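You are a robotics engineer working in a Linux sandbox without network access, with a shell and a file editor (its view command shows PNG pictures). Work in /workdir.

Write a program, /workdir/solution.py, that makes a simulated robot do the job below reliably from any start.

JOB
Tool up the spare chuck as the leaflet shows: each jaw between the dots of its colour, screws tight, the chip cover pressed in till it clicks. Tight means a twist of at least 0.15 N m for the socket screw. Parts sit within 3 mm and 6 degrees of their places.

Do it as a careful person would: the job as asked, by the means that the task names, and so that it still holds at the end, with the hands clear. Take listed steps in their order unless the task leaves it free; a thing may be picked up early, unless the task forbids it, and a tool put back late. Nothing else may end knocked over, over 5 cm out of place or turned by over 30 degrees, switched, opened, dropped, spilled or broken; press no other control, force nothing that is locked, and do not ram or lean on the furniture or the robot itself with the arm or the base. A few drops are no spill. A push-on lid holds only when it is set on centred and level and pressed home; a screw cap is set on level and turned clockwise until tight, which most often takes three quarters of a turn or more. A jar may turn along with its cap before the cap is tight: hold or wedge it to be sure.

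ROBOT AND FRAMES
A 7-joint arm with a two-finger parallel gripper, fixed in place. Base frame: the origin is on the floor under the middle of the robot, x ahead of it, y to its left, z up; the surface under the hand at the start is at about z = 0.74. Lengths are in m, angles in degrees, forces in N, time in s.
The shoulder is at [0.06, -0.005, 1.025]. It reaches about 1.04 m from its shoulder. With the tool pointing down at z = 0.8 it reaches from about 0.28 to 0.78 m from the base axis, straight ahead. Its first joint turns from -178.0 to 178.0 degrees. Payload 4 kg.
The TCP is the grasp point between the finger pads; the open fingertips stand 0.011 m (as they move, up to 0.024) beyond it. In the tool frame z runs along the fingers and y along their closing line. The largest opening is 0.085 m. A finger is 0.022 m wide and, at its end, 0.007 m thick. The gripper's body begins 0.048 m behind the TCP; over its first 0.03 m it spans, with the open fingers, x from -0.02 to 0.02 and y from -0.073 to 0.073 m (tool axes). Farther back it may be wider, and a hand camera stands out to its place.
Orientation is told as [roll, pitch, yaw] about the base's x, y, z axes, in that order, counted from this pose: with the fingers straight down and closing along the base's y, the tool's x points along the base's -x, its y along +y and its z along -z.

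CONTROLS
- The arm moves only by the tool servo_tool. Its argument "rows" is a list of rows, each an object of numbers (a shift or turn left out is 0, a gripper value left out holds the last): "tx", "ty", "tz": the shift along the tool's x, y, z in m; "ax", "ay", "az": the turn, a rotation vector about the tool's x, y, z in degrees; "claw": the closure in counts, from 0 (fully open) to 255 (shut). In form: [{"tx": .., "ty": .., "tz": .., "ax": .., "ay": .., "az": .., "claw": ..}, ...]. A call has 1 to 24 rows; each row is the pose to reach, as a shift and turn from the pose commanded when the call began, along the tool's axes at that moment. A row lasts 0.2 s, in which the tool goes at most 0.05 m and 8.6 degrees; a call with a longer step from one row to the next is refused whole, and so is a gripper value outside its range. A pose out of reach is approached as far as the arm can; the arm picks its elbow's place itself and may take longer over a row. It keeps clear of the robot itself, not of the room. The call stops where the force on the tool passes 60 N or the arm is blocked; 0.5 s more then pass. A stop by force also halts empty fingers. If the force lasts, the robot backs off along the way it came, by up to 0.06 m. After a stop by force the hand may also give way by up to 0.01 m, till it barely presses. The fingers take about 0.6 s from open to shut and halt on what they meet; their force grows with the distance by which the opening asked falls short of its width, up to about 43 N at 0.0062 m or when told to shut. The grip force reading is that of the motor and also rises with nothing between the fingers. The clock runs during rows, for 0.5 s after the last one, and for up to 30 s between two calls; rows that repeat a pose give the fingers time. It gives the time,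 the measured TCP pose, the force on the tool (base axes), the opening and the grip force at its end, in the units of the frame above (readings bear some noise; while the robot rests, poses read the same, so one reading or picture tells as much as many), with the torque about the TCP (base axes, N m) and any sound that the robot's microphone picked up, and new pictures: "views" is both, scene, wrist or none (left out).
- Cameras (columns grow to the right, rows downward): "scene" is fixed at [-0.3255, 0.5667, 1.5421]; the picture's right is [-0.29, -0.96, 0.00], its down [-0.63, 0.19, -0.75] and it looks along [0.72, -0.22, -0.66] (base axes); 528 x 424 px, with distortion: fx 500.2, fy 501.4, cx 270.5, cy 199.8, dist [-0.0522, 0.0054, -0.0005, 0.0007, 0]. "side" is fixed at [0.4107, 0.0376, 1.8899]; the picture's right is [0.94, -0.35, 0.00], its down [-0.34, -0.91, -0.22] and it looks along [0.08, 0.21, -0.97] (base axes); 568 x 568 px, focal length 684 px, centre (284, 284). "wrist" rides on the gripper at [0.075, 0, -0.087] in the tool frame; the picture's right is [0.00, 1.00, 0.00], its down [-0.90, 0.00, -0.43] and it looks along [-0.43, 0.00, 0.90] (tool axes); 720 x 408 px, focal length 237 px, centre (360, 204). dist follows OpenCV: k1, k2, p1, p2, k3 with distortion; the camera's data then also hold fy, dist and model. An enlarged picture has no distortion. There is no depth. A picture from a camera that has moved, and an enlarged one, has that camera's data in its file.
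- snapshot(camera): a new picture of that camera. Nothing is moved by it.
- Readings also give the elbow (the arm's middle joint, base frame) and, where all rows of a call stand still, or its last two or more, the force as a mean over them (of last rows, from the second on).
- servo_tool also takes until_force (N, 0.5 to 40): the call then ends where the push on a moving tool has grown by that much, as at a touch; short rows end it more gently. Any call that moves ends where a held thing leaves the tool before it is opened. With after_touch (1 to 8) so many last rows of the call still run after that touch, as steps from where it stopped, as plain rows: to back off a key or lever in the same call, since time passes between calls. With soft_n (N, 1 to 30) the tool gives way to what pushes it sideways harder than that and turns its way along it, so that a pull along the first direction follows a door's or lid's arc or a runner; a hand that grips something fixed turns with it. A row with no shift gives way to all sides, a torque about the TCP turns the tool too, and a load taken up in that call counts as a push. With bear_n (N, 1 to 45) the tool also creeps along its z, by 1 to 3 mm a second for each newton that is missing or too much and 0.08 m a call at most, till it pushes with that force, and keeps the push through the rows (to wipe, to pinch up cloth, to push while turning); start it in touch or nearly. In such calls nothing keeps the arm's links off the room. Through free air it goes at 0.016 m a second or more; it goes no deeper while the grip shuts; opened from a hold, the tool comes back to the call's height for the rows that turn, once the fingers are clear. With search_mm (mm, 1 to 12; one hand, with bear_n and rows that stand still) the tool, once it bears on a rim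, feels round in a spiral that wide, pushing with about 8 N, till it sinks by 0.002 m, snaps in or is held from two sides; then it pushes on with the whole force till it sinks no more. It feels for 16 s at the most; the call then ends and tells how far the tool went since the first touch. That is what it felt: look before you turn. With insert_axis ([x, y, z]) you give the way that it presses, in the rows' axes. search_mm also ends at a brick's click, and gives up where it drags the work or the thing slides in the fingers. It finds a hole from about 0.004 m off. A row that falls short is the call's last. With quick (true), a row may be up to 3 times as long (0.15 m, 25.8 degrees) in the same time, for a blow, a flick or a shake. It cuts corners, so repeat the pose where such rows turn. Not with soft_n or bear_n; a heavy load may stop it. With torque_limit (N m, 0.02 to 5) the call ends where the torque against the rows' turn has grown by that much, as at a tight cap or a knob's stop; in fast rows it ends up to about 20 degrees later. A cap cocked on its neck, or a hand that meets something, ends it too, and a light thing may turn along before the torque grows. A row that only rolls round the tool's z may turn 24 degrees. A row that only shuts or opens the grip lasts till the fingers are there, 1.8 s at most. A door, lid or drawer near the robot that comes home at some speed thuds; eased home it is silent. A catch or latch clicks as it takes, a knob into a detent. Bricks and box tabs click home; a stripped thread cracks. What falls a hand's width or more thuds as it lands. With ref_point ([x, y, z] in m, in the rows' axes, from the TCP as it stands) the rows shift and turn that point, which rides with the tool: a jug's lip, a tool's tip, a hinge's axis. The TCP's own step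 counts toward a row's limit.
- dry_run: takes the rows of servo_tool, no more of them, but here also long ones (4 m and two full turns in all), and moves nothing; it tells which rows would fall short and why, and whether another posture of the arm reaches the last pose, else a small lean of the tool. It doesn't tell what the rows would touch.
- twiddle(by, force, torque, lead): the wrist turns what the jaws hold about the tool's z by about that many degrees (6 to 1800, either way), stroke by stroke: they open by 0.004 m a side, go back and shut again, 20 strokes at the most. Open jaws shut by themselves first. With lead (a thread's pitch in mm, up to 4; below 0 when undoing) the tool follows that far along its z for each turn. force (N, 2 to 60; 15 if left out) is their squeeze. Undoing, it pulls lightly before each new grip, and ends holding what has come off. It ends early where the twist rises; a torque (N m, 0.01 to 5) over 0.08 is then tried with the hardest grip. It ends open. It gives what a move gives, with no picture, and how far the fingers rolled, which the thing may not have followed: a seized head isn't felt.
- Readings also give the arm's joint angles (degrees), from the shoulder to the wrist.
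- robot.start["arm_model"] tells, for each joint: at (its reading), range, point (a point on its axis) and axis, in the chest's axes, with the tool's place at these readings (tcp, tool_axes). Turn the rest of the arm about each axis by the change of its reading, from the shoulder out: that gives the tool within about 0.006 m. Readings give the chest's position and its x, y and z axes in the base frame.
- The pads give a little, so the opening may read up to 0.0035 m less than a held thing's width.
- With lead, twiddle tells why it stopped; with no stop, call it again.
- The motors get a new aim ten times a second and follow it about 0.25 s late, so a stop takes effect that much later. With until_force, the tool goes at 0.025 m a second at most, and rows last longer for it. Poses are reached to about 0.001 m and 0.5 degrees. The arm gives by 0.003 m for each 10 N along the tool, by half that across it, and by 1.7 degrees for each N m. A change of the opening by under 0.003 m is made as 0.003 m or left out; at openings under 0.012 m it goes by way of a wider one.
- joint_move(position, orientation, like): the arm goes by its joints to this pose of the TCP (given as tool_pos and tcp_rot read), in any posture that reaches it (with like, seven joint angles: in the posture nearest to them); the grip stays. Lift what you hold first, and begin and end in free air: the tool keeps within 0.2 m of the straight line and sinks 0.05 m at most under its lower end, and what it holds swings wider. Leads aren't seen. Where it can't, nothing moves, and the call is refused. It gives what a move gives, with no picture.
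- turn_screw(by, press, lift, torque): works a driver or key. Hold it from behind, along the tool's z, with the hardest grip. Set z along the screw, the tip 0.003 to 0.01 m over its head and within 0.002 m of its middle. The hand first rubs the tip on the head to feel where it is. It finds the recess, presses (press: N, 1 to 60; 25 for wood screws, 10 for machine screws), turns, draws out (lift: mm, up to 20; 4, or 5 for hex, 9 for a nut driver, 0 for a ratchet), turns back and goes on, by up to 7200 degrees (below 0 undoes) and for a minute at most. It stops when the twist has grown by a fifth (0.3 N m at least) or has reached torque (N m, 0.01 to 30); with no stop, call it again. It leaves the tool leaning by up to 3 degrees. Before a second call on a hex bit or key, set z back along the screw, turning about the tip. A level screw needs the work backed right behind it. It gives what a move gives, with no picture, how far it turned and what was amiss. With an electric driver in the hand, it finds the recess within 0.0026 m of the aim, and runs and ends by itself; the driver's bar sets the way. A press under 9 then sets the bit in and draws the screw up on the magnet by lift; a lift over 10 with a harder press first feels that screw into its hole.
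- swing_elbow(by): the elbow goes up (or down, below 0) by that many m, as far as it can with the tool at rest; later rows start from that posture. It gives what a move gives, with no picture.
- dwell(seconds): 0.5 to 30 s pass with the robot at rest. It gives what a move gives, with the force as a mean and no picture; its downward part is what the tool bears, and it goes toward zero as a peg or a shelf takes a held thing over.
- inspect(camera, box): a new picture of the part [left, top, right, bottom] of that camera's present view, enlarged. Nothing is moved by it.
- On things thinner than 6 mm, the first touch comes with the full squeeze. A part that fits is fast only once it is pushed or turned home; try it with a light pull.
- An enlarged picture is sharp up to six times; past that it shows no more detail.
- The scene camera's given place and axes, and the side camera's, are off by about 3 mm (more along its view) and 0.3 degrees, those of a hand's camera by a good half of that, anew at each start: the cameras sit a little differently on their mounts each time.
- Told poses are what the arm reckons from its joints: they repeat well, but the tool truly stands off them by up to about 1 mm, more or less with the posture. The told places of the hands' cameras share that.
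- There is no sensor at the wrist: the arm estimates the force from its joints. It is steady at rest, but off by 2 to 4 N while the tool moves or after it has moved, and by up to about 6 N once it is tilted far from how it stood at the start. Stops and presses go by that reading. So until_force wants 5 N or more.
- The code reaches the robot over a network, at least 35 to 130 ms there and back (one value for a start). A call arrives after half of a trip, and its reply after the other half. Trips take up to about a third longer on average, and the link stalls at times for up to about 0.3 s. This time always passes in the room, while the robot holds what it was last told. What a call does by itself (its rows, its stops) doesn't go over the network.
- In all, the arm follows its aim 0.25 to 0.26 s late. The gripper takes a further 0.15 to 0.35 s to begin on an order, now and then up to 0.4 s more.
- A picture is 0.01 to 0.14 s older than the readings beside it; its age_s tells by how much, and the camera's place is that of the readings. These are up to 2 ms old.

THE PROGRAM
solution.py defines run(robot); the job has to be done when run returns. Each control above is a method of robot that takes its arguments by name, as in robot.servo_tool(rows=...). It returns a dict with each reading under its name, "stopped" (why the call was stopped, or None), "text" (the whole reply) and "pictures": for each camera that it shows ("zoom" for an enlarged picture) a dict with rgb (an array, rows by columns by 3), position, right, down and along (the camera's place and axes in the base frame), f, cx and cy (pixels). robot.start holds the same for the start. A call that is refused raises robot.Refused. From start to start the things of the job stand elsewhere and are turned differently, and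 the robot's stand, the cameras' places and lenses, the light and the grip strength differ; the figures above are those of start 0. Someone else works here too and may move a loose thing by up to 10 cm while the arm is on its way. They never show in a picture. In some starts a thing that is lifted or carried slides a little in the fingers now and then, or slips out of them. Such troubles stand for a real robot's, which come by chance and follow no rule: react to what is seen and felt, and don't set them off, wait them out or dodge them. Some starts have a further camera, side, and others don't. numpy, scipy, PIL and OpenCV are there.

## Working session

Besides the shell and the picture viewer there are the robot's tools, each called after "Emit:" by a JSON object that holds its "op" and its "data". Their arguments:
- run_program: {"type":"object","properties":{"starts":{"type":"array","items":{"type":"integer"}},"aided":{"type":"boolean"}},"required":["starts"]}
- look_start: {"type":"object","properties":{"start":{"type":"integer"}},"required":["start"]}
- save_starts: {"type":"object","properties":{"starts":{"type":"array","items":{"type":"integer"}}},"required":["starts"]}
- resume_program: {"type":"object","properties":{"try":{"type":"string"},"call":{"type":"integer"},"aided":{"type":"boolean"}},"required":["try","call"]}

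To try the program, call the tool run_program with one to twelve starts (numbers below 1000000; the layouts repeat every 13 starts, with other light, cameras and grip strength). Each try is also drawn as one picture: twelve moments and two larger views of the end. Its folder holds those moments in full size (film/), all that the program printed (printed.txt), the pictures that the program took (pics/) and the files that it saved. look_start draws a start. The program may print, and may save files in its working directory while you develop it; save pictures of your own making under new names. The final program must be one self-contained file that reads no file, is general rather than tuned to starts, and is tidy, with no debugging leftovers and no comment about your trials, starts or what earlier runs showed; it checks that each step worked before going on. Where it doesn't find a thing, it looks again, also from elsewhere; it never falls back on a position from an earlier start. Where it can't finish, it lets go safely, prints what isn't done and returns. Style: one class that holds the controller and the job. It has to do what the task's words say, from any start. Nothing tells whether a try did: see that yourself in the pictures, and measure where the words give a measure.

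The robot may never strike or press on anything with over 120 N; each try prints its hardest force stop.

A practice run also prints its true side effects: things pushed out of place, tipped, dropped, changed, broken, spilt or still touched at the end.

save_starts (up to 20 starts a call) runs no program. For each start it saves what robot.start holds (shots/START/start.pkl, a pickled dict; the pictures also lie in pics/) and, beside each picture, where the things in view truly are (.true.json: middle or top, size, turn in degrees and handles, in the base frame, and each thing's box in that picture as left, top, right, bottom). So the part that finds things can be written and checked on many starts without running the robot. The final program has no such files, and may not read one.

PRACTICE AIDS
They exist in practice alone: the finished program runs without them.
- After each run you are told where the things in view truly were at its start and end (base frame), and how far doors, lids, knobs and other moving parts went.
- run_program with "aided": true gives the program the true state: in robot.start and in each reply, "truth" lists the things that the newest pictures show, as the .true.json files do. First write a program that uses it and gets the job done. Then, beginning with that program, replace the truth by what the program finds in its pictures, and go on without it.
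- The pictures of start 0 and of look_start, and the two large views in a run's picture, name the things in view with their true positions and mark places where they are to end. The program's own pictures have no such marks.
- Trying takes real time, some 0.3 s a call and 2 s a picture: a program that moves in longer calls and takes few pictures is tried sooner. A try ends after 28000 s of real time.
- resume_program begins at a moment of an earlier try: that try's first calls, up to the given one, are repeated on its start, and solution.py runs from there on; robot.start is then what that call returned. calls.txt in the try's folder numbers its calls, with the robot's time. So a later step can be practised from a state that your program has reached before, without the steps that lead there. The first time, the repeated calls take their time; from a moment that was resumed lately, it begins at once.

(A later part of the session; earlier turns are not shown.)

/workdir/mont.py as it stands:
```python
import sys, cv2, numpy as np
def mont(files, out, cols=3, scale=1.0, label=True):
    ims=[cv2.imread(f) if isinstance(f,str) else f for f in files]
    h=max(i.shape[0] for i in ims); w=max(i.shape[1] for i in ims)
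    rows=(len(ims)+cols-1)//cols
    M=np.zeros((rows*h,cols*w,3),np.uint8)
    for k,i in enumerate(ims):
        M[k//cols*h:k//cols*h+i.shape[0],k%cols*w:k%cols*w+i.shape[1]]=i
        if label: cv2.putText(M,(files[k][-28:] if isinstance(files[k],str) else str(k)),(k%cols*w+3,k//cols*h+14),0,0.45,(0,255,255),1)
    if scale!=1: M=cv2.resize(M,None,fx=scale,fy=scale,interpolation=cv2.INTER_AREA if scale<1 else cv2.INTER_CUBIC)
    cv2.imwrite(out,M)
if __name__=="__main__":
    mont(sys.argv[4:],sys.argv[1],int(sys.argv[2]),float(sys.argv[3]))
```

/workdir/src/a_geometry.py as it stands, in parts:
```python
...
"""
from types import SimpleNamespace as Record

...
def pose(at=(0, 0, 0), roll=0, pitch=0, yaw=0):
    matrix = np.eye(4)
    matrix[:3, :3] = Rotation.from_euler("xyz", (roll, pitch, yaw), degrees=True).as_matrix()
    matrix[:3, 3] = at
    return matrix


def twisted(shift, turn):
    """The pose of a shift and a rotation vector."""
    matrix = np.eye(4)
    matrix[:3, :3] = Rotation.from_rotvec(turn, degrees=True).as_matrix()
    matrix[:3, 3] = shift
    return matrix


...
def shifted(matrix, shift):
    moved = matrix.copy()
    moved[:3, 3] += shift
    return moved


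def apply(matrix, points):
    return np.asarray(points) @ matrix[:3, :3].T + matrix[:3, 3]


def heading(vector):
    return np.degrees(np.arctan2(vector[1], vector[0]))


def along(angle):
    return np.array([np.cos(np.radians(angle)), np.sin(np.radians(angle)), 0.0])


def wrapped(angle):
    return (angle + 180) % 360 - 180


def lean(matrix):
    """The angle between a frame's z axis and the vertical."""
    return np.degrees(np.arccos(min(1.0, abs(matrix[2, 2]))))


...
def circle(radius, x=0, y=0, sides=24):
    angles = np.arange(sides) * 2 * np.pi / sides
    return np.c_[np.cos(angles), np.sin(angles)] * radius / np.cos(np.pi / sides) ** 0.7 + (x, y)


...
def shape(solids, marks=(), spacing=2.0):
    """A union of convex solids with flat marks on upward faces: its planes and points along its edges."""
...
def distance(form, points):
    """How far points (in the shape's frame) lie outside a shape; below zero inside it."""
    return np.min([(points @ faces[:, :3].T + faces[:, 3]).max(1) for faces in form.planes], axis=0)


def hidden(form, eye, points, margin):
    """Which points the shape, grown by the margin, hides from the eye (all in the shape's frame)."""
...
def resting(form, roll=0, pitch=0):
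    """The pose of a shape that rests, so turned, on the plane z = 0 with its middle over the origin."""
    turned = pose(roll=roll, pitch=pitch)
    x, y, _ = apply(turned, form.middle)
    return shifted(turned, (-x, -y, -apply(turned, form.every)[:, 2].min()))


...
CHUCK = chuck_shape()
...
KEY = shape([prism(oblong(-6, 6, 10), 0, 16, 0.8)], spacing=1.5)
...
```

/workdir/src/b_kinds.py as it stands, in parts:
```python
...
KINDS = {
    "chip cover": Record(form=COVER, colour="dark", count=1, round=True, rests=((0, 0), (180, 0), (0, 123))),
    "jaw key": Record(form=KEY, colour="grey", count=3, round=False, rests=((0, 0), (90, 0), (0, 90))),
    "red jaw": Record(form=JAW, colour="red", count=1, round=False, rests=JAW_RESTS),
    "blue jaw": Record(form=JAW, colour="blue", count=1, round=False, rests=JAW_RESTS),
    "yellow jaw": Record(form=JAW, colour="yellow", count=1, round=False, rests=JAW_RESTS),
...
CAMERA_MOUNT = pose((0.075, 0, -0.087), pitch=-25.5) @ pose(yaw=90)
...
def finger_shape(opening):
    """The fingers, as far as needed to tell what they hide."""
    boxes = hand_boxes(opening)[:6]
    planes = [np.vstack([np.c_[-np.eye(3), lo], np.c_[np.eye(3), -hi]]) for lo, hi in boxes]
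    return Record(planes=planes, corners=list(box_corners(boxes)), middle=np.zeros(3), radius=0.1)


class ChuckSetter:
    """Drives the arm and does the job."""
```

```bash
cd /workdir; sed -i 's/(0, 123)/(0, 125)/' src/b_kinds.py; cat > src/c_vision.py <<'E'

    # ------------------------------------------------------------ pictures

    def develop(self, picture, tool, opening):
        """A picture with the hand's pose, prepared for finding edges and colours."""
        rgb = picture["rgb"].astype(np.float32)
        red, green, blue = cv2.split(np.log(cv2.GaussianBlur(rgb, (0, 0), 0.8) + 6))
        tone = np.dstack([red - green, blue - green, green])
        sample = tone[::4, ::4]
        woody = (np.abs(sample[..., :2] - self.wood[:2]) < (0.14, 0.2)).all(2)
        if woody.mean() > 0.15:
            self.wood = np.median(sample[woody], axis=0)
        u, v, light = cv2.split((tone - self.wood).astype(np.float32))
        neutral = (v > 0.2) & (v < 0.52) & (u < -0.08)
        colours = {
            "red": (u > 0.4) & (v > -0.05),
            "orange": (u > 0.27) & (v < -0.15),
            "blue": (v > 0.52) & (u < -0.33),
            "yellow": ((v < -0.24) & (u < 0.27)) | ((u + 0.5 * v < -0.15) & (v < 0.24) & (light > 0.2)),
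            "dark": (neutral & (light < -0.1)) | ((light < -1.0) & (np.abs(v - 0.2) < 0.35) & (u < 0.25)),
            "grey": neutral & (light > -0.25),
            "wood": (np.abs(u + 0.4 * v) < 0.08) & (np.abs(v) < 0.19) & (light > -0.9),
            "paper": (v > 0.12) & (u < -0.1) & (light > 0.2),
        }
        return Record(tool=tool, fingers=(finger_shape(opening), tool), colours=colours, focal=picture["f"],
                      centre=np.array([picture["cx"], picture["cy"]]) - 0.5, size=np.array(rgb.shape[1::-1]),
                      soft=cv2.GaussianBlur(np.sqrt(rgb), (0, 0), 0.9))

    def eye(self, view):
        return (view.tool @ self.mount)[:3, 3]

    def project(self, view, points):
        local = apply(inv(view.tool @ self.mount), points)
        return local[..., :2] / np.maximum(local[..., 2:], 0.01) * view.focal + view.centre

    def locate(self, view, pixel, height):
        """The point at this height that a pixel shows."""
        camera = view.tool @ self.mount
        ray = camera[:3, :3] @ np.r_[(pixel - view.centre) / view.focal, 1]
        return camera[:3, 3] + ray * (height - camera[2, 3]) / min(ray[2], -0.05)

    def in_sight(self, view, points, blockers=()):
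        """Which points lie in the picture, with neither a finger nor one of the blockers in front."""
        pixels = self.project(view, points)
        seen = ((pixels > 3) & (pixels < view.size - 4)).all(1)
        eye = self.eye(view)
        for form, at in (view.fingers, *blockers):
            back = inv(at)
            seen[seen] = ~hidden(form, apply(back, eye), apply(back, points[seen]), 0.7 * MM)
        return seen

    def silhouette(self, view, things, grow=0):
        """The mask of the pixels that some placed shapes cover."""
        mask = np.zeros(view.size[::-1], np.uint8)
        for form, at in things:
            for corners in form.corners:
                pixels = self.project(view, apply(at, corners)).clip(-9000, 9000)
                hull = cv2.convexHull(pixels.round().astype(np.int32))
                cv2.fillConvexPoly(mask, hull, 1)
                if grow:
                    cv2.polylines(mask, [hull], True, 1, 2 * grow)
        return mask > 0

    # ------------------------------------------------------------ fitting shapes to edges

    def outline(self, view, form, at, blockers=()):
        """Points on the visible edges of a placed shape, and the edges' directions."""
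        eye = apply(inv(at), self.eye(view))
        sight = eye - form.points
        left, right = (sight * form.left).sum(1) > 0, (sight * form.right).sum(1) > 0
        keep = (left != right) | (left & form.crease)
        keep[keep] = ~hidden(form, eye, form.points[keep], -0.15 * MM)
        keep[keep] = self.in_sight(view, apply(at, form.points[keep]), blockers)
        return apply(at, form.points[keep]), form.tangents[keep] @ at[:3, :3].T

    def probe(self, view, form, at, axes, blockers):
        """Edge pixels, their normals, and how they move with the shape (6) and the camera mount (6)."""
        points, tangents = self.outline(view, form, at, blockers)
        pixels = self.project(view, points)
        runs = self.project(view, points + 1e-4 * tangents) - pixels
        normals = runs[:, ::-1] * (1, -1) / np.maximum(norm(runs, axis=1), 1e-9)[:, None]
        slope = np.stack([((self.project(view, points + 1e-5 * axis) - pixels) * normals).sum(1) / 1e-5
                          for axis in np.eye(3)], 1)
        columns = []
        for frame, sign in ((axes, 1), (view.tool @ self.mount, -1)):
            moment = np.radians(np.cross(points - frame[:3, 3], slope))
            columns += [sign * slope @ frame[:3, :3], sign * moment @ frame[:3, :3]]
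        return pixels, normals, np.hstack(columns)

    @staticmethod
    def contrast(view, pixels, normals, offsets):
        """The picture's contrast across each edge, at these offsets along its normal."""
        step = offsets[1] - offsets[0]
        offsets = np.r_[offsets[0] - step, offsets, offsets[-1] + step]
        line = pixels[:, None] + offsets[:, None] * normals[:, None]
        side = normals[:, None, ::-1] * (1.2, -1.2)
        values = sum(cv2.remap(view.soft, (line + k * side).astype(np.float32), None, cv2.INTER_LINEAR,
                               borderMode=cv2.BORDER_REPLICATE) for k in (-1, 0, 1)) / 3
        return norm(values[:, 2:] - values[:, :-2], axis=2)

    def fit(self, views, form, guess, slack, axes=None, blockers=(), calibrate=False):
        """Moves a shape until its edges lie on those of the pictures.

        slack tells how unsure the guess is, along (mm) and about (degrees) the axes, which are upright
        and through the shape's middle unless given. Returns the pose and the share of its edges found.
        """
        axes = pose(apply(guess, form.middle)) if axes is None else axes
        mount_slack = (2, 2, 2, 0.3, 0.3, 0.3) if calibrate else (0,) * 6
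        sigma = np.r_[slack, mount_slack] * np.tile(np.repeat((MM, 1), 3), 2)
        mount, state, share = self.mount, np.zeros(12), 0.0
        at = guess
        for scale, span in ((1, 0), (0.3, 0), (0, 3), (0, 2), (0, 1.5)):
            probes = [(view, *self.probe(view, form, at, axes, blockers)) for view in views]
            probes = [probe for probe in probes if len(probe[1])]
            if sum(len(probe[1]) for probe in probes) < 12:
                break
            slopes = np.vstack([probe[3] for probe in probes]) * sigma
            span = span or np.clip(2.5 * scale * np.sqrt((slopes ** 2).sum(1).mean()), 3, 80)
            offsets = np.linspace(-span, span, 2 * int(min(2 * span, 24)) + 1)
            strength = np.vstack([self.contrast(*probe[:3], offsets) for probe in probes])
            if scale:
                state += self.vote(slopes, offsets, strength, scale, state)
            else:
                change, share = self.adjust(slopes, offsets, strength, state)
                state += change
            move = state * sigma
            at = axes @ twisted(move[:3], move[3:6]) @ inv(axes) @ guess
            self.mount = mount @ twisted(move[6:9], move[9:])
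        return at, share

    @staticmethod
    def vote(slopes, offsets, strength, scale, state):
        """Of many trial moves, the one that brings the most edge points onto contrast."""
        some = slice(None, None, 1 + len(slopes) // 300)
        merit = cv2.GaussianBlur((strength / (strength + 0.6))[some], (9, 1), 1.5)
        merit = np.pad(merit, ((0, 0), (1, 1)), constant_values=np.median(merit))
        trials = np.random.default_rng(0).normal(size=(1200, 12)) * np.linspace(0, 1.3 * scale, 1200)[:, None] ** 0.5
        trials *= (scale / 1.3) ** 0.5 * slopes.any(0)
        index = np.rint((slopes[some] @ trials.T - offsets[0]) / (offsets[1] - offsets[0])).astype(int)
        score = np.take_along_axis(merit, index.clip(-1, len(offsets)) + 1, 1).mean(0)
        return trials[np.argmax(score - 0.003 * ((trials + state) ** 2).sum(1))]

    @staticmethod
    def adjust(slopes, offsets, strength, state):
        """The least-squares move onto the nearest contrast peaks, and the share of points that fit it."""
        rows = np.arange(len(slopes))
        peak = np.argmax((strength * np.exp(-0.5 * (offsets / offsets[-1]) ** 2))[:, 1:-1], 1) + 1
        before, top, after = (strength[rows, peak + k] for k in (-1, 0, 1))
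        found = (top > 0.1) & (top >= before) & (top >= after)
        error = offsets[peak] + 0.25 * ((before - after) / np.minimum(before - 2 * top + after, -1e-6)).clip(-1, 1)
        change = np.zeros(12)
        for _ in range(4):
            weight = found * top / (top + 0.2) / (1 + ((error - slopes @ change) / (0.3 * offsets[-1])) ** 2)
            weighted = slopes.T * weight * 0.3
            change = np.linalg.solve(weighted @ slopes + np.eye(12), weighted @ error - state)
        return change, np.mean(found & (np.abs(error - slopes @ change) < 0.8))

    # ------------------------------------------------------------ finding the fixed things

    @staticmethod
    def blobs(mask):
        """Area, centre and box (left, top, width, height) of each patch in a mask."""
        _, _, stats, centres = cv2.connectedComponentsWithStats(mask.astype(np.uint8), connectivity=4)
        return [(stat[4], centre, stat[:4]) for stat, centre in zip(stats[1:], centres[1:]) if stat[4] >= 12]

    def spot_chuck(self, view):
        """The chuck's pose and the angle of each colour's station on it, from the pairs of dots."""
        votes = []
        for colour in ("red", "blue", "yellow"):
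            dots = []
            for area, pixel, _ in self.blobs(view.colours[colour]):
                dot = self.locate(view, pixel, BENCH + 0.07)
                if 0.008 < np.sqrt(area) * norm(dot - self.eye(view)) / view.focal < 0.018:
                    dots.append(dot)
            for first in dots:
                for second in dots:
                    if abs(norm(second - first) - 0.05) < 0.004:
                        angle = heading(second - first) - 90
                        votes.append((colour, (first + second) / 2 - 0.064 * along(angle), angle))
        for _, centre, angle in votes:
            stations = {colour: 120 * round(wrapped(turn - angle) / 120) for colour, middle, turn in votes
                        if norm(middle - centre) < 0.015 and abs(wrapped(3 * (turn - angle))) < 25}
            if len(set(stations.values())) == 3:
                at, share = self.fit([view], CHUCK, pose(centre, yaw=angle), (4, 4, 0, 0, 0, 3))
                if share > 0.4:
                    return at, stations
        return None

    def chart(self, views, colours, height):
        """Patches of the plane at this height that all pictures show in one of these colours."""
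        steps = np.arange(-0.55, 0.55, 0.003)
        cells = np.dstack([*np.meshgrid(steps, steps), np.zeros((len(steps),) * 2)]) + (*self.chuck[:2, 3], height)
        total, seen = np.zeros((2, *cells.shape[:2]))
        for view in views:
            layer = np.any([view.colours[colour] for colour in colours], 0).astype(np.uint8)
            layer[self.silhouette(view, [(CHUCK, self.chuck)], 3)] = 0
            layer[self.silhouette(view, [view.fingers], 3)] = 2
            value = cv2.remap(layer, self.project(view, cells).astype(np.float32), None, cv2.INTER_NEAREST,
                              borderValue=2)
            total += value == 1
            seen += value < 2
        mask = cv2.morphologyEx((total > 0.6 * seen).astype(np.uint8), cv2.MORPH_OPEN, np.ones((2, 2)))
        contours = cv2.findContours(mask, cv2.RETR_EXTERNAL, cv2.CHAIN_APPROX_NONE)[0]
        return [cells[line[:, 0, 1], line[:, 0, 0], :2].astype(np.float32) for line in contours if len(line) > 50]

    def best_fit(self, views, form, guesses, slack):
        """The best fit from several guesses, as a list that is empty if there is no fair one."""
        fits = [self.fit(views, form, guess, slack, blockers=[(CHUCK, self.chuck)]) for guess in guesses]
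        return [(form, at) for at, share in sorted(fits, key=lambda fit: -fit[1])[:1] if share > 0.2]

    def find_fixtures(self, views):
        """The parts holder, the hex key in its holder and the leaflet, as placed shapes."""
        fixtures = []
        for form, colours, height, size in ((HOLDER, ["blue"], 0.02, (0.104, 0.15)),
                                            (HEX_KEY, ["blue", "orange"], 0.04, (0.08, 0.09))):
            guesses = []
            for patch in self.chart(views, colours, self.bench + height):
                centre, sides, angle = cv2.minAreaRect(patch)
                if np.abs(np.sort(sides) - size).max() < 0.03:
                    guesses += [pose((*centre, self.bench), yaw=angle + turn) for turn in (0, 90)]
            fixtures += self.best_fit(views, form, guesses, (5, 5, 0, 0, 0, 4))
        patches = [patch for patch in self.chart(views, ["paper"], self.bench) if norm(np.ptp(patch, axis=0)) > 0.1]
        guesses = []
        if patches:
            hull = cv2.convexHull(np.vstack(patches))
            hull = cv2.approxPolyDP(hull, 0.008, True)[:, 0].astype(float)
            for first, second in zip(hull, np.roll(hull, 1, 0)):
                yaw = heading(second - first) + 180
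                if norm(second - first) > 0.15 and apply(inv(pose((*first, 0), yaw=yaw)), self.chuck[:3, 3])[1] < 0:
                    guesses += [pose((*end, self.bench), yaw=yaw) @ pose((side * 0.21, 0, 0))
                                for end, side in ((first, -1), (second, 1))]
        return fixtures + self.best_fit(views, LEAFLET, guesses, (8, 4, 0, 0, 0, 2))

    # ------------------------------------------------------------ finding the parts

    def placings(self, view, kind, signed, box, floor, rests):
        """For each resting turn and yaw, where in the box a part's silhouette covers a mask best."""
        form, half = KINDS[kind].form, 22
        pixel = box[:2] + (box[2:] - 1) / 2
        spot = self.locate(view, pixel, floor + 0.012)
        reach = np.ptp(self.project(view, spot + form.radius * np.vstack([np.eye(3), -np.eye(3)])), axis=0).max() / 2
        scale = min(1.5, 16 / reach)
        size = (box[2:] * scale / 2).astype(int) + half + 4
        shrink = np.c_[np.eye(2) * scale, size - pixel * scale]
        patch = cv2.warpAffine(signed, shrink, tuple(2 * size + 1))
        results = []
        for rest in rests:
            rested = resting(form, *rest)
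            height = floor + apply(rested, form.middle)[2]
            spot = self.locate(view, pixel, height)
            upright = KINDS[kind].round and lean(rested) < 1
            for yaw in range(0, 1 if upright else 180 if form is KEY else 360, 15):
                at = pose((*spot[:2], floor), yaw=yaw) @ rested
                inside = np.zeros((2 * half + 1,) * 2, np.uint8)
                for corners in form.corners:
                    corners = apply(at, corners)
                    if form is KEY:  # its sides mirror the bench: only the upper face is grey
                        corners = corners[corners[:, 2] > corners[:, 2].max() - 0.3 * MM]
                    pixels = (self.project(view, corners) - pixel) * scale + half
                    cv2.fillConvexPoly(inside, cv2.convexHull(np.rint(pixels * 16).astype(np.int32)), 1, shift=4)
                rim = cv2.dilate(inside, np.ones((5, 5))) - inside
                kernel = (inside / inside.sum() - rim / rim.sum()).astype(np.float32) / 2
                _, score, _, corner = cv2.minMaxLoc(cv2.matchTemplate(patch, kernel, cv2.TM_CCORR))
                centre = pixel + (np.array(corner) + half - size) / scale
                results.append((score, kind, shifted(at, self.locate(view, centre, height) - spot)))
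        return sorted(results, key=lambda result: -result[0])

    def holder_holes(self):
        """The bottoms of the holes in the parts holder."""
        return [apply(at, (x * MM, y * MM, 0.006)) for form, at in self.fixtures if form is HOLDER
                for x, y in HOLDER_HOLES]

    def explain(self, view, colour, signed, box, blockers):
        """The part that explains a patch of colour best, or None."""
        spot = self.locate(view, box[:2] + box[2:] / 2, self.bench + 0.03)
        holes = [hole for hole in self.holder_holes() if norm((hole - spot)[:2]) < 0.03]
        found = []
        for kind, traits in KINDS.items():
            if traits.colour != colour:
                continue
            options = self.placings(view, kind, signed, box, self.bench, traits.rests)[:5]
            if kind == "screw" and holes:
                options += [option for option in self.placings(view, kind, signed, box, holes[0][2], [(0, 0)])
                            if min(norm(option[2][:3, 3] - hole) for hole in holes) < 0.005]
            for cover, _, at in options:
                if cover > max(0.5, options[0][0] - 0.15) or (cover > 0.4 and at[2, 3] > self.bench + 0.003 > 0):
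                    part = self.confirm(view, kind, at, cover, blockers)
                    found += [part] if part else []
        return max(found, key=lambda part: part.score, default=None)

    def confirm(self, view, kind, guess, cover, blockers):
        """Fits a supposed part to the picture's edges; None if it cannot be there or does not fit."""
        form = KINDS[kind].form
        points = apply(guess, form.points[::4])
        visible = self.in_sight(view, points, blockers).mean()
        in_holder = any(norm(guess[:3, 3] - hole) < 0.005 for hole in self.holder_holes())
        depth = min((distance(other, apply(inv(at), points)).min() for other, at in blockers), default=0)
        if visible < 0.5 or (depth < -0.005 and not in_holder):
            return None
        body, halo = (self.silhouette(view, [(form, guess)], grow) for grow in (3, 8))
        if not (view.colours["wood"] | view.colours["blue"])[halo & ~body].mean() > 0.35:
            return None
        at, share = self.fit([view], form, guess, (1.5, 1.5, 0, 0, 0, 5), blockers=blockers)
        if share < 0.3:
            return None
        return Record(kind=kind, form=form, at=at, score=cover + share, cover=cover, share=share)

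    def detect(self, view):
        """All loose parts that a picture shows."""
        blockers = self.obstacles(loose=False)
        behind = {"dark": [(CHUCK, self.chuck)], "grey": blockers, "blue": blockers}
        parts = []
        for colour in ("red", "blue", "yellow", "dark", "grey"):
            mask = view.colours[colour].copy()
            masked = self.silhouette(view, [view.fingers, *behind.get(colour, [])], 2) & mask
            for _ in range(3):
                signed = np.where(masked, 0, 2.0 * mask - 1).astype(np.float32)
                fresh = []
                for area, pixel, box in self.blobs(mask & ~masked):
                    spot = self.locate(view, pixel, self.bench + 0.015)
                    width = np.sqrt(area) * apply(inv(view.tool @ self.mount), spot)[2] / view.focal
                    if 0.008 < width < 0.08 and norm(spot[:2] - self.shoulder[:2]) < 1.0:
                        part = self.explain(view, colour, signed, box, blockers)
                        fresh += [part] if part else []
                        if not part:
                            mask[box[1]:box[1] + box[3], box[0]:box[0] + box[2]] &= width > 0.08
                if not fresh:
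                    break
                masked |= self.silhouette(view, [(part.form, part.at) for part in fresh], 3) & mask
                parts += fresh
        return parts

    def obstacles(self, loose=True, but=None):
        """The placed shapes on the bench."""
        parts = self.fitted + (self.loose if loose else [])
        return [(CHUCK, self.chuck), *self.fixtures, *((part.form, part.at) for part in parts if part is not but)]
E
cat > off.py <<'E'
import pickle,sys,time,numpy as np,cv2
from mont import mont
np.set_printoptions(precision=3,suppress=True,linewidth=200)
def load(files='a_geometry b_kinds c_vision'):
    g={}; exec(compile(''.join(open(f'/workdir/src/{f}.py').read() for f in files.split()),'prog','exec'),g); return g
globals().update(load())
def blank():
    s=ChuckSetter.__new__(ChuckSetter); s.mount=CAMERA_MOUNT; s.wood=np.array([.28,-.38,4.75]); s.bench=BENCH; s.fixtures=[]; s.fitted=[]; s.loose=[]; s.shoulder=np.array([.06,0,1.025]); return s
def viewof(s,e,opening=.085):
    T=np.eye(4); T[:3,:3]=e['R']; T[:3,3]=e['p']; v=s.develop(e['pic'],T,opening); v.rgb=e['pic']['rgb']; return v
def overlay(s,v,things,blockers=(),k=1):
    im=cv2.resize(v.rgb[...,::-1],None,fx=k,fy=k,interpolation=cv2.INTER_CUBIC).copy()
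    for f,at in things:
        for u,w in (s.project(v,s.outline(v,f,at,blockers)[0])+.5)*k-.5: cv2.circle(im,(int(u*16),int(w*16)),12,(0,255,0),-1,cv2.LINE_AA,4)
    return im
NAME={'jaw key':'jaw key','top jaw':'jaw','stop post':'stop post','socket screw':'screw','chip cover':'chip cover'}
E
cat > t1.py <<'E'
from off import *
for st in map(int,sys.argv[1:]):
    L=pickle.load(open(f'runs/007_start{st}/log.pkl','rb')); s=blank(); t0=time.time()
    V=[viewof(s,e) for e in L if e['tag']=='survey']; th=L[-1]['things']
    C=[s.spot_chuck(v) for v in V]; ok=[c for c in C if c]
    if not ok: print(st,'NO CHUCK'); continue
    s.chuck,stn=ok[0]; s.fixtures=s.find_fixtures(V); t1=time.time()
    out=[]
    for f,at in s.fixtures:
        n={id(HOLDER):'chuck parts holder',id(HEX_KEY):'hex key holder',id(LEAFLET):'leaflet'}[id(f)]; t=[t for t in th if t['name']==n][0]
        out.append((n[:5],((apply(at,f.middle)-t['centre'])[:2]*1000).round().tolist(),round(wrapped(2*(heading(at[:,0])-t['yaw']))/2)))
    print(st,len(ok),s.chuck[:2,3],stn,out,round(t1-t0,1))
    hits={i:[] for i,t in enumerate(th) if t['name'] in NAME}; ims=[]
    for k,v in enumerate(V):
        P=s.detect(v); ims.append(overlay(s,v,s.obstacles()+[(p.form,p.at) for p in P]))
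        for p in P:
            c=apply(p.at,p.form.middle); i=min(hits,key=lambda i:norm(c-th[i]['centre'])); e=norm(c-th[i]['centre'])
            if e<.005 and p.kind.endswith(NAME[th[i]['name']]) and abs(lean(p.at)-th[i]['tilt'])<10 and (p.form is not JAW or abs(wrapped(heading(p.at[:,0])-th[i]['yaw']))<10): hits[i].append((p.cover,p.share))
            else: print('   FALSE',k,p.kind,c,round(lean(p.at)),round(p.cover,2),round(p.share,2),th[i]['name'],round(e,3))
    print('   ',' '.join('%s%d(%.2f,%.2f)'%(th[i]['name'].split()[1][:3],len(h),*max(h,key=sum)) if h else 'MISS:%s%s'%(th[i]['name'],th[i]['centre']) for i,h in sorted(hits.items(),key=lambda x:th[x[0]]['name'])),round(time.time()-t1,1))
    mont(ims[1:7],f'pics/s{st}.png',2,1)
E
python3 t1.py 101 102 103
```

```text
101 1 [0.642 0.218] {'red': 0, 'blue': 120, 'yellow': -120} [('chuck', [-1.0, -1.0], 0), ('hex k', [-1.0, -1.0], 0), ('leafl', [2.0, 0.0], 0)] 0.8
   FALSE 4 screw [0.307 0.199 0.746] 83 0.44 0.31 jaw key 0.091
   FALSE 4 jaw key [0.526 0.349 0.75 ] 90 0.66 0.58 jaw key 0.003
   FALSE 5 jaw key [0.318 0.287 0.746] 90 0.77 0.41 jaw key 0.003
   FALSE 6 jaw key [0.081 0.579 0.75 ] 90 0.44 0.37 top jaw 0.343
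   FALSE 6 jaw key [0.32  0.286 0.746] 90 0.82 0.41 jaw key 0.004
    cov2(0.89,0.72) key4(0.76,0.76) key2(0.84,0.54) key2(0.81,0.51) scr2(0.68,0.45) scr2(0.54,0.62) scr2(0.47,0.70) pos2(0.79,0.59) pos2(0.76,0.43) pos3(0.80,0.62) jaw2(0.77,0.69) jaw2(0.83,0.53) jaw2(0.87,0.48) 9.0
102 1 [0.536 0.324] {'red': 0, 'blue': 120, 'yellow': -120} [('chuck', [-2.0, -2.0], 0), ('hex k', [2.0, 5.0], 90), ('leafl', [1.0, 0.0], 0)] 0.5
   FALSE 4 jaw key [0.329 0.288 0.746] 90 0.78 0.37 jaw key 0.004
   FALSE 4 jaw key [0.423 0.3   0.746] 90 0.76 0.37 jaw key 0.005
   FALSE 5 jaw key [0.331 0.288 0.746] 90 0.69 0.36 jaw key 0.004
   FALSE 5 jaw key [0.42  0.307 0.75 ] 90 0.6 0.35 jaw key 0.006
    cov2(0.86,0.62) key1(0.78,0.54) key2(0.81,0.47) key1(0.81,0.51) scr3(0.65,0.45) scr2(0.62,0.58) scr3(0.73,0.69) pos1(0.69,0.65) pos2(0.60,0.47) pos3(0.80,0.67) jaw2(0.89,0.56) jaw2(0.80,0.62) jaw2(0.87,0.52) 6.6
103 NO CHUCK
```

```bash
cd /workdir; cat > t2.py <<'E'
from off import *
L=pickle.load(open(f'runs/007_start{sys.argv[1]}/log.pkl','rb')); s=blank()
V=[viewof(s,e) for e in L if e['tag']=='survey']
col=dict(wood=(90,140,180),paper=(255,255,255),grey=(160,160,160),dark=(60,60,60),red=(0,0,255),blue=(255,0,0),yellow=(0,255,255),orange=(0,128,255))
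ims=[]
for k in map(int,sys.argv[2:]):
    v=V[k]; m=np.zeros_like(v.rgb); m[:]=(0,90,0)
    for n,c in col.items(): m[v.colours[n]]=c
    ims+=[v.rgb[...,::-1].copy(),m]
mont(ims,'pics/tmp.png',2,1)
E
python3 t2.py 103 2 3 4
```

```text
(no output)
```

View /workdir/pics/tmp.png

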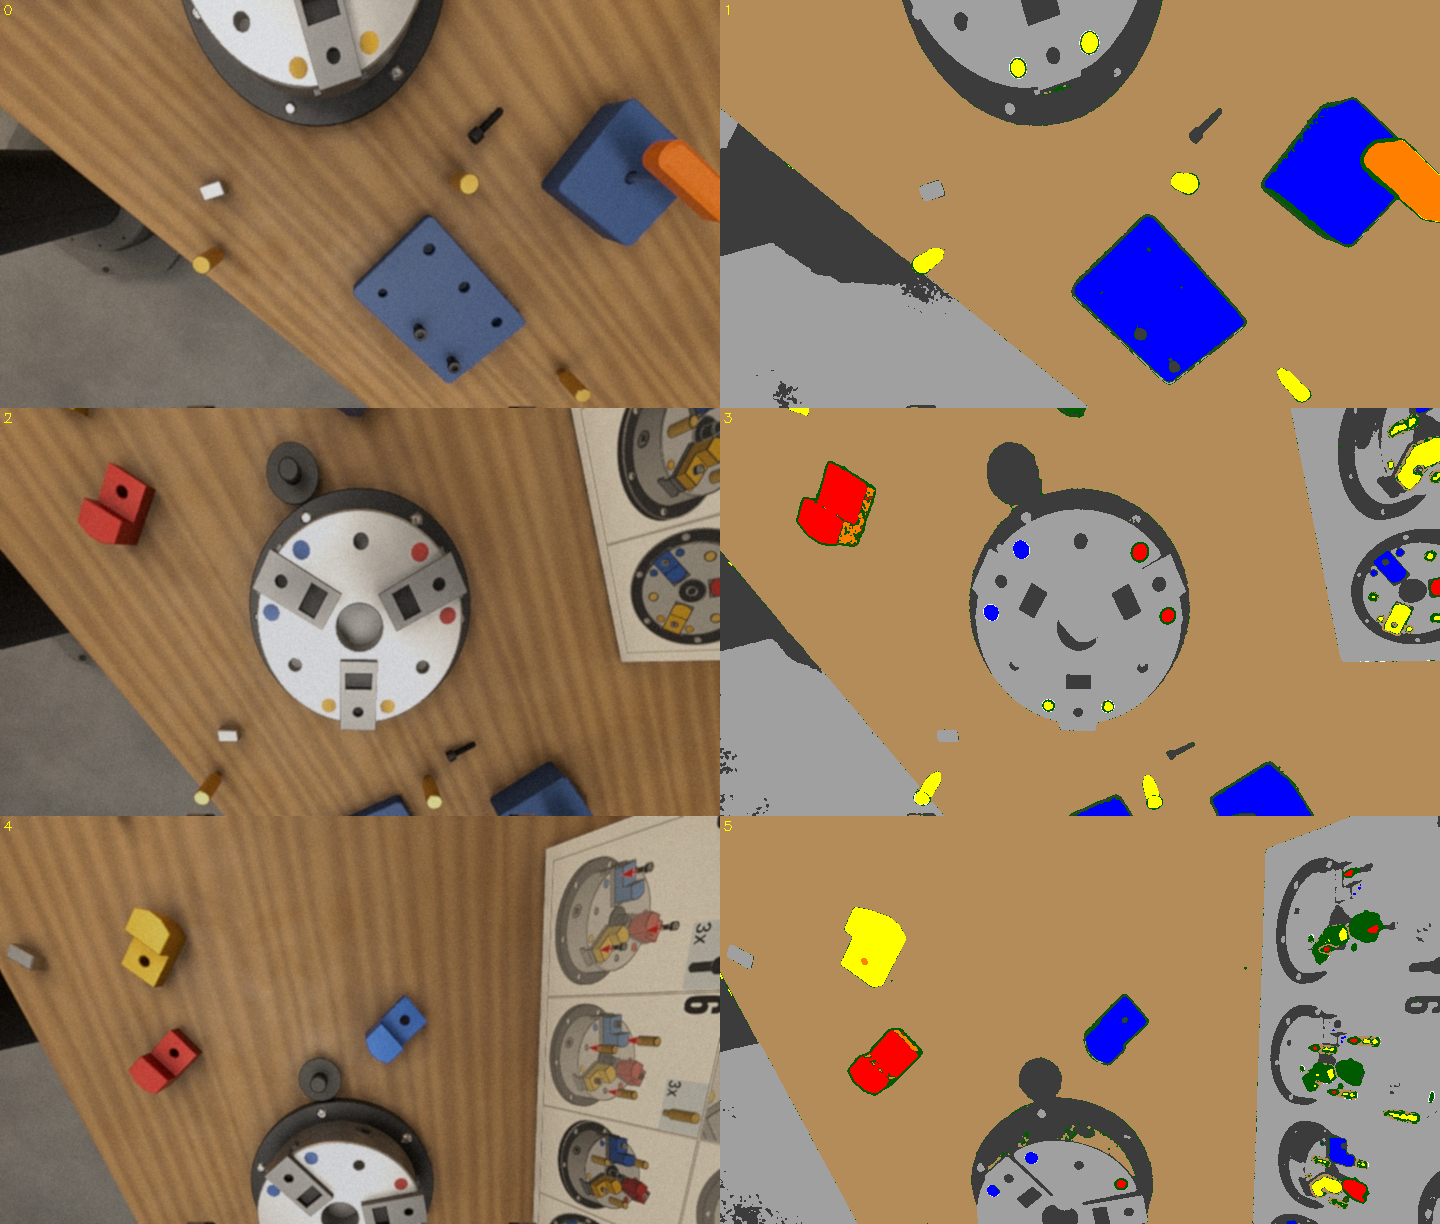

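```bash
cd /workdir; python3 - <<'E'
s=open('src/c_vision.py').read()
a=s.index('    def spot_chuck'); b=s.index('    def chart')
s=s[:a]+'''    def dot_pairs(self, view):
        """For each pair of like dots: its colour, and the chuck's centre and station angle that it suggests."""
        pairs = []
        for colour in ("red", "blue", "yellow"):
            dots = []
            for area, pixel, _ in self.blobs(view.colours[colour]):
                dot = self.locate(view, pixel, self.bench + 0.07)
                if 0.005 < np.sqrt(area) * norm(dot - self.eye(view)) / view.focal < 0.018:
                    dots.append(dot)
            for first, second in permutations(dots, 2):
                if abs(norm(second - first) - 0.05) < 0.004:
                    angle = heading(second - first) - 90
                    pairs.append((colour, (first + second) / 2 - 0.064 * along(angle), angle))
        return pairs

    def spot_chuck(self, views):
        """The chuck's pose and the angle of each colour's station on it, or None."""
        pairs = [pair for view in views for pair in self.dot_pairs(view)]
        for _, centre, angle in pairs:
            stations = {colour: 120 * round(wrapped(turn - angle) / 120) for colour, middle, turn in pairs
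                        if norm(middle - centre) < 0.015 and abs(wrapped(3 * (turn - angle))) < 25}
            if len(set(stations.values())) == 3:
                at, share = self.fit(views, CHUCK, pose(centre, yaw=angle), (4, 4, 0, 0, 0, 3))
                if share > 0.15:
                    return at, stations
        return None

'''+s[b:]
s=s.replace('"red": (u > 0.4) & (v > -0.05),','"red": (u > 0.3) & (u + v > 0.28),').replace('"orange": (u > 0.27) & (v < -0.15),','"orange": (u > 0.27) & (u + v < 0.28),')
s=s.replace('"blue": (v > 0.52) & (u < -0.33),','"blue": (v > 0.5) & (u < -0.3),').replace('(v > 0.2) & (v < 0.52)','(v > 0.2) & (v < 0.5)')
open('src/c_vision.py','w').write(s)
s=open('src/a_geometry.py').read().replace('from types import','from itertools import permutations, product\nfrom types import'); open('src/a_geometry.py','w').write(s)
s=open('t1.py').read().replace("C=[s.spot_chuck(v) for v in V]; ok=[c for c in C if c]","ok=[c for c in [s.spot_chuck(V)] if c]").replace("print(st,len(ok),","print(st,round(s.fit(V,CHUCK,s.chuck,(1,1,0,0,0,1))[1],2),").replace("            else: print('   FALSE'","            elif not (p.form is KEY and e<.008): print('   FALSE'"); open('t1.py','w').write(s)
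E
(python3 t1.py 103 104 105 106 107 > /tmp/a.txt &  python3 t1.py 108 109 110 111 112 >/tmp/b.txt; wait); cat /tmp/a.txt /tmp/b.txt
```

```text
103 0.43 [0.609 0.184] {'yellow': 0, 'red': 120, 'blue': -120} [('chuck', [1.0, -0.0], 0), ('leafl', [3.0, 2.0], 0)] 1.4
   FALSE 3 blue jaw [0.87  0.07  0.755] 90 0.5 0.34 socket screw 0.121
   FALSE 4 screw [0.269 0.168 0.746] 83 0.46 0.39 jaw key 0.062
   FALSE 5 yellow jaw [0.352 0.304 0.758] 0 0.83 0.41 top jaw 0.008
   FALSE 5 screw [0.172 0.267 0.746] 83 0.49 0.35 jaw key 0.096
   FALSE 5 chip cover [0.525 0.274 0.755] 55 0.52 0.42 chip cover 0.001
   FALSE 5 screw [0.21  0.229 0.746] 83 0.41 0.3 jaw key 0.05
    cov2(0.82,0.44) MISS:jaw key[0.287, 0.375, 0.748] MISS:jaw key[0.509, 0.035, 0.748] key1(0.82,0.50) scr2(0.54,0.47) scr2(0.57,0.55) scr1(0.52,0.55) pos2(0.75,0.58) pos1(0.75,0.41) pos2(0.80,0.45) jaw3(0.90,0.57) jaw2(0.84,0.41) jaw2(0.89,0.53) 18.0
104 0.54 [0.501 0.36 ] {'yellow': 0, 'red': 120, 'blue': -120} [('chuck', [-1.0, -0.0], 0), ('hex k', [1.0, -1.0], 0), ('leafl', [1.0, 2.0], 0)] 0.9
   FALSE 0 jaw key [0.435 0.071 0.75 ] 90 0.46 0.32 stop post 0.082
   FALSE 3 chip cover [0.441 0.564 0.755] 55 0.82 0.34 chip cover 0.003
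   FALSE 4 chip cover [0.443 0.565 0.755] 55 0.85 0.41 chip cover 0.003
    MISS:chip cover[0.443, 0.562, 0.755] key3(0.79,0.62) key2(0.70,0.75) key2(0.80,0.57) scr4(0.68,0.61) scr3(0.66,0.52) scr2(0.62,0.59) pos1(0.83,0.51) pos3(0.61,0.69) pos1(0.79,0.58) jaw3(0.83,0.74) jaw2(0.78,0.48) jaw1(0.88,0.57) 16.9
105 0.59 [ 0.51  -0.251] {'red': 0, 'blue': 120, 'yellow': -120} [('chuck', [-0.0, -0.0], 0), ('leafl', [1.0, -1.0], 0)] 1.4
   FALSE 2 screw [ 0.26  -0.182  0.746] 83 0.43 0.3 jaw key 0.062
   FALSE 3 blue jaw [ 0.619 -0.401  0.758] 0 0.52 0.36 socket screw 0.157
   FALSE 3 screw [ 0.64  -0.413  0.746] 83 0.53 0.32 socket screw 0.179
   FALSE 4 chip cover [ 0.605 -0.12   0.755] 55 0.91 0.55 chip cover 0.004
    cov1(0.87,0.81) key4(0.83,0.61) key1(0.74,0.50) key2(0.87,0.58) scr2(0.71,0.46) scr1(0.61,0.60) scr1(0.53,0.38) pos2(0.79,0.64) pos2(0.82,0.36) pos3(0.83,0.53) jaw3(0.87,0.62) jaw3(0.83,0.70) jaw2(0.84,0.65) 20.2
106 0.63 [0.362 0.432] {'red': 0, 'yellow': -120, 'blue': 120} [('chuck', [1.0, 1.0], 0), ('hex k', [2.0, 0.0], 0), ('leafl', [3.0, 3.0], 0)] 1.7
   FALSE 1 chip cover [0.295 0.13  0.755] 55 0.45 0.32 socket screw 0.153
   FALSE 1 jaw key [0.619 0.169 0.75 ] 90 0.65 0.45 stop post 0.019
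   FALSE 5 screw [-0.15   0.843  0.746] 83 0.41 0.3 jaw key 0.291
   FALSE 6 jaw key [0.117 0.301 0.746] 90 0.63 0.34 top jaw 0.138
   FALSE 6 jaw key [0.129 0.29  0.748] 0 0.55 0.43 stop post 0.134
    cov2(0.87,0.77) key2(0.73,0.54) key2(0.81,0.59) key2(0.81,0.76) scr3(0.70,0.67) scr2(0.43,0.55) scr1(0.47,0.77) pos1(0.65,0.52) pos3(0.85,0.67) pos2(0.65,0.64) jaw3(0.84,0.71) jaw2(0.84,0.60) jaw2(0.90,0.62) 19.5
107 0.53 [0.501 0.361] {'yellow': 0, 'red': 120, 'blue': -120} [('chuck', [-1.0, -0.0], 0), ('leafl', [2.0, 2.0], -1)] 1.0
   FALSE 4 stop post [0.206 0.54  0.748] 90 0.63 0.52 top jaw 0.012
   FALSE 4 chip cover [0.438 0.526 0.755] 55 0.87 0.48 chip cover 0.003
   FALSE 6 screw [0.122 0.9   0.746] 83 0.54 0.38 top jaw 0.366
    cov1(0.83,0.76) key2(0.80,0.58) key2(0.65,0.67) key1(0.84,0.53) scr3(0.64,0.53) scr2(0.74,0.55) scr1(0.66,0.47) pos2(0.82,0.57) pos3(0.78,0.53) pos2(0.78,0.52) jaw2(0.89,0.68) jaw2(0.79,0.63) jaw2(0.92,0.58) 16.6
108 0.36 [ 0.51  -0.198] {'yellow': 0, 'red': 120, 'blue': -120} [('chuck', [-0.0, 2.0], 0), ('hex k', [-0.0, 2.0], -1), ('leafl', [1.0, 2.0], 0)] 1.6
   FALSE 4 chip cover [0.583 0.027 0.755] 55 0.9 0.47 chip cover 0.004
    cov1(0.91,0.47) key2(0.73,0.47) key2(0.72,0.48) MISS:jaw key[0.561, 0.141, 0.748] scr2(0.55,0.62) scr2(0.61,0.44) scr2(0.66,0.41) pos3(0.84,0.37) pos2(0.78,0.39) pos2(0.82,0.41) jaw3(0.89,0.50) jaw3(0.79,0.46) jaw2(0.89,0.56) 20.9
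109 0.58 [0.573 0.289] {'yellow': 0, 'red': 120, 'blue': -120} [('chuck', [-0.0, -1.0], 0), ('hex k', [3.0, 4.0], 90), ('leafl', [2.0, -1.0], 0)] 1.4
   FALSE 4 jaw key [0.378 0.412 0.748] 0 0.6 0.37 chip cover 0.016
    cov2(0.90,0.76) key2(0.82,0.66) key1(0.79,0.61) key1(0.71,0.49) scr3(0.62,0.59) scr2(0.59,0.58) scr1(0.57,0.67) pos2(0.75,0.55) pos2(0.80,0.61) pos1(0.76,0.46) jaw2(0.90,0.64) jaw3(0.72,0.61) jaw2(0.86,0.53) 15.0
110 0.55 [ 0.509 -0.201] {'yellow': 0, 'red': 120, 'blue': -120} [('chuck', [-2.0, -1.0], 0), ('leafl', [-1.0, -2.0], 0)] 1.4
   FALSE 1 jaw key [ 0.261 -0.216  0.75 ] 90 0.54 0.32 jaw key 0.083
    cov3(0.87,0.68) key2(0.75,0.61) key2(0.79,0.61) key4(0.77,0.71) scr3(0.75,0.54) scr3(0.70,0.49) scr3(0.69,0.47) pos2(0.82,0.59) pos2(0.81,0.39) pos2(0.83,0.61) jaw3(0.87,0.66) jaw3(0.81,0.65) jaw2(0.83,0.60) 22.0
111 0.33 [0.645 0.218] {'yellow': 0, 'red': 120, 'blue': -120} [('chuck', [1.0, 0.0], 0), ('leafl', [-2.0, -0.0], -1)] 1.4
   FALSE 1 stop post [0.569 0.063 0.765] 0 0.7 0.53 stop post 0.005
   FALSE 1 screw [0.515 0.062 0.746] 83 0.68 0.44 socket screw 0.006
   FALSE 3 chip cover [0.563 0.438 0.755] 55 0.69 0.56 chip cover 0.003
   FALSE 4 chip cover [0.562 0.439 0.755] 55 0.87 0.48 chip cover 0.002
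    MISS:chip cover[0.56, 0.439, 0.755] MISS:jaw key[0.32, 0.24, 0.748] key2(0.80,0.61) key2(0.67,0.62) scr2(0.69,0.60) scr1(0.52,0.32) scr3(0.49,0.66) pos2(0.78,0.61) pos1(0.81,0.60) pos2(0.62,0.65) jaw2(0.86,0.60) jaw2(0.82,0.58) jaw2(0.87,0.61) 15.4
112 0.49 [ 0.658 -0.202] {'yellow': 0, 'red': 120, 'blue': -120} [('chuck', [-2.0, -1.0], 0), ('hex k', [-1.0, -2.0], 0), ('leafl', [1.0, -4.0], 0)] 1.4
   FALSE 2 jaw key [ 0.52  -0.168  0.75 ] 90 0.76 0.33 stop post 0.019
   FALSE 6 jaw key [0.483 0.45  0.75 ] 90 0.54 0.35 chip cover 0.398
    cov2(0.89,0.74) key2(0.82,0.39) key2(0.74,0.60) key2(0.71,0.66) scr3(0.60,0.58) scr2(0.50,0.54) scr2(0.41,0.65) pos1(0.82,0.49) pos2(0.59,0.66) pos3(0.71,0.62) jaw3(0.89,0.67) jaw2(0.80,0.55) jaw2(0.87,0.59) 16.1
```

```bash
cd /workdir; cat > t3.py <<'E'
from off import *
for st in (103,105,107,110,111,102,109):
    L=pickle.load(open(f'runs/007_start{st}/log.pkl','rb')); s=blank()
    V=[viewof(s,e) for e in L if e['tag']=='survey']; th=L[-1]['things']; t=[t for t in th if t['name']=='hex key holder'][0]
    s.chuck,_=s.spot_chuck(V)
    print(st,t['centre'],t['yaw'])
    for c,h in ((['blue','orange'],.04),(['blue'],.04),(['orange'],.115)):
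        for p in s.chart(V,c,.74+h):
            r=cv2.minAreaRect(p)
            if norm(np.array(r[0])-t['centre'][:2])<.08: print('   ',c,np.array(r[0]),np.array(r[1]),round(r[2]))
    print('   ',[round(s.fit(V,HEX_KEY,pose((*t['centre'][:2],.74),yaw=t['yaw']+k),(5,5,0,0,0,4))[1],2) for k in (0,90)])
E
python3 t3.py
```

```text
103 [0.864, 0.04, 0.76] -34.0
    ['blue', 'orange'] [0.88  0.033] [0.082 0.146] 56
    ['blue'] [0.861 0.045] [0.081 0.1  ] 56
    [np.float64(0.2), np.float64(0.24)]
105 [0.598, -0.421, 0.76] -82.0
    ['blue', 'orange'] [ 0.602 -0.432] [0.079 0.126] 9
    ['blue'] [ 0.6   -0.415] [0.079 0.092] 8
    ['orange'] [ 0.6   -0.419] [0.018 0.076] 6
    [np.float64(0.37), np.float64(0.25)]
107 [0.73, 0.323, 0.76] -43.0
    ['blue', 'orange'] [0.745 0.318] [0.091 0.121] 45
    ['blue'] [0.73  0.324] [0.078 0.091] 45
    [np.float64(0.29), np.float64(0.26)]
110 [0.629, -0.455, 0.76] -93.0
    ['blue', 'orange'] [ 0.626 -0.467] [0.125 0.079] 85
    ['blue'] [ 0.628 -0.451] [0.091 0.079] 85
    ['orange'] [ 0.629 -0.451] [0.078 0.021] 90
    [np.float64(0.28), np.float64(0.28)]
111 [0.891, 0.058, 0.76] -53.0
    ['blue', 'orange'] [0.907 0.043] [0.097 0.176] 38
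    ['blue'] [0.88  0.066] [0.085 0.104] 37
    ['orange'] [0.884 0.063] [0.025 0.082] 37
    [np.float64(0.25), np.float64(0.27)]
102 [0.736, 0.252, 0.76] -66.0
    ['blue', 'orange'] [0.738 0.255] [0.097 0.092] 24
    ['blue'] [0.723 0.247] [0.064 0.089] 25
    ['orange'] [0.736 0.253] [0.024 0.074] 24
    [np.float64(0.27), np.float64(0.23)]
109 [0.779, 0.197, 0.76] -72.0
    ['blue', 'orange'] [0.785 0.197] [0.104 0.092] 18
    ['blue'] [0.768 0.194] [0.07  0.088] 18
    ['orange'] [0.779 0.198] [0.025 0.074] 18
    [np.float64(0.28), np.float64(0.31)]
```

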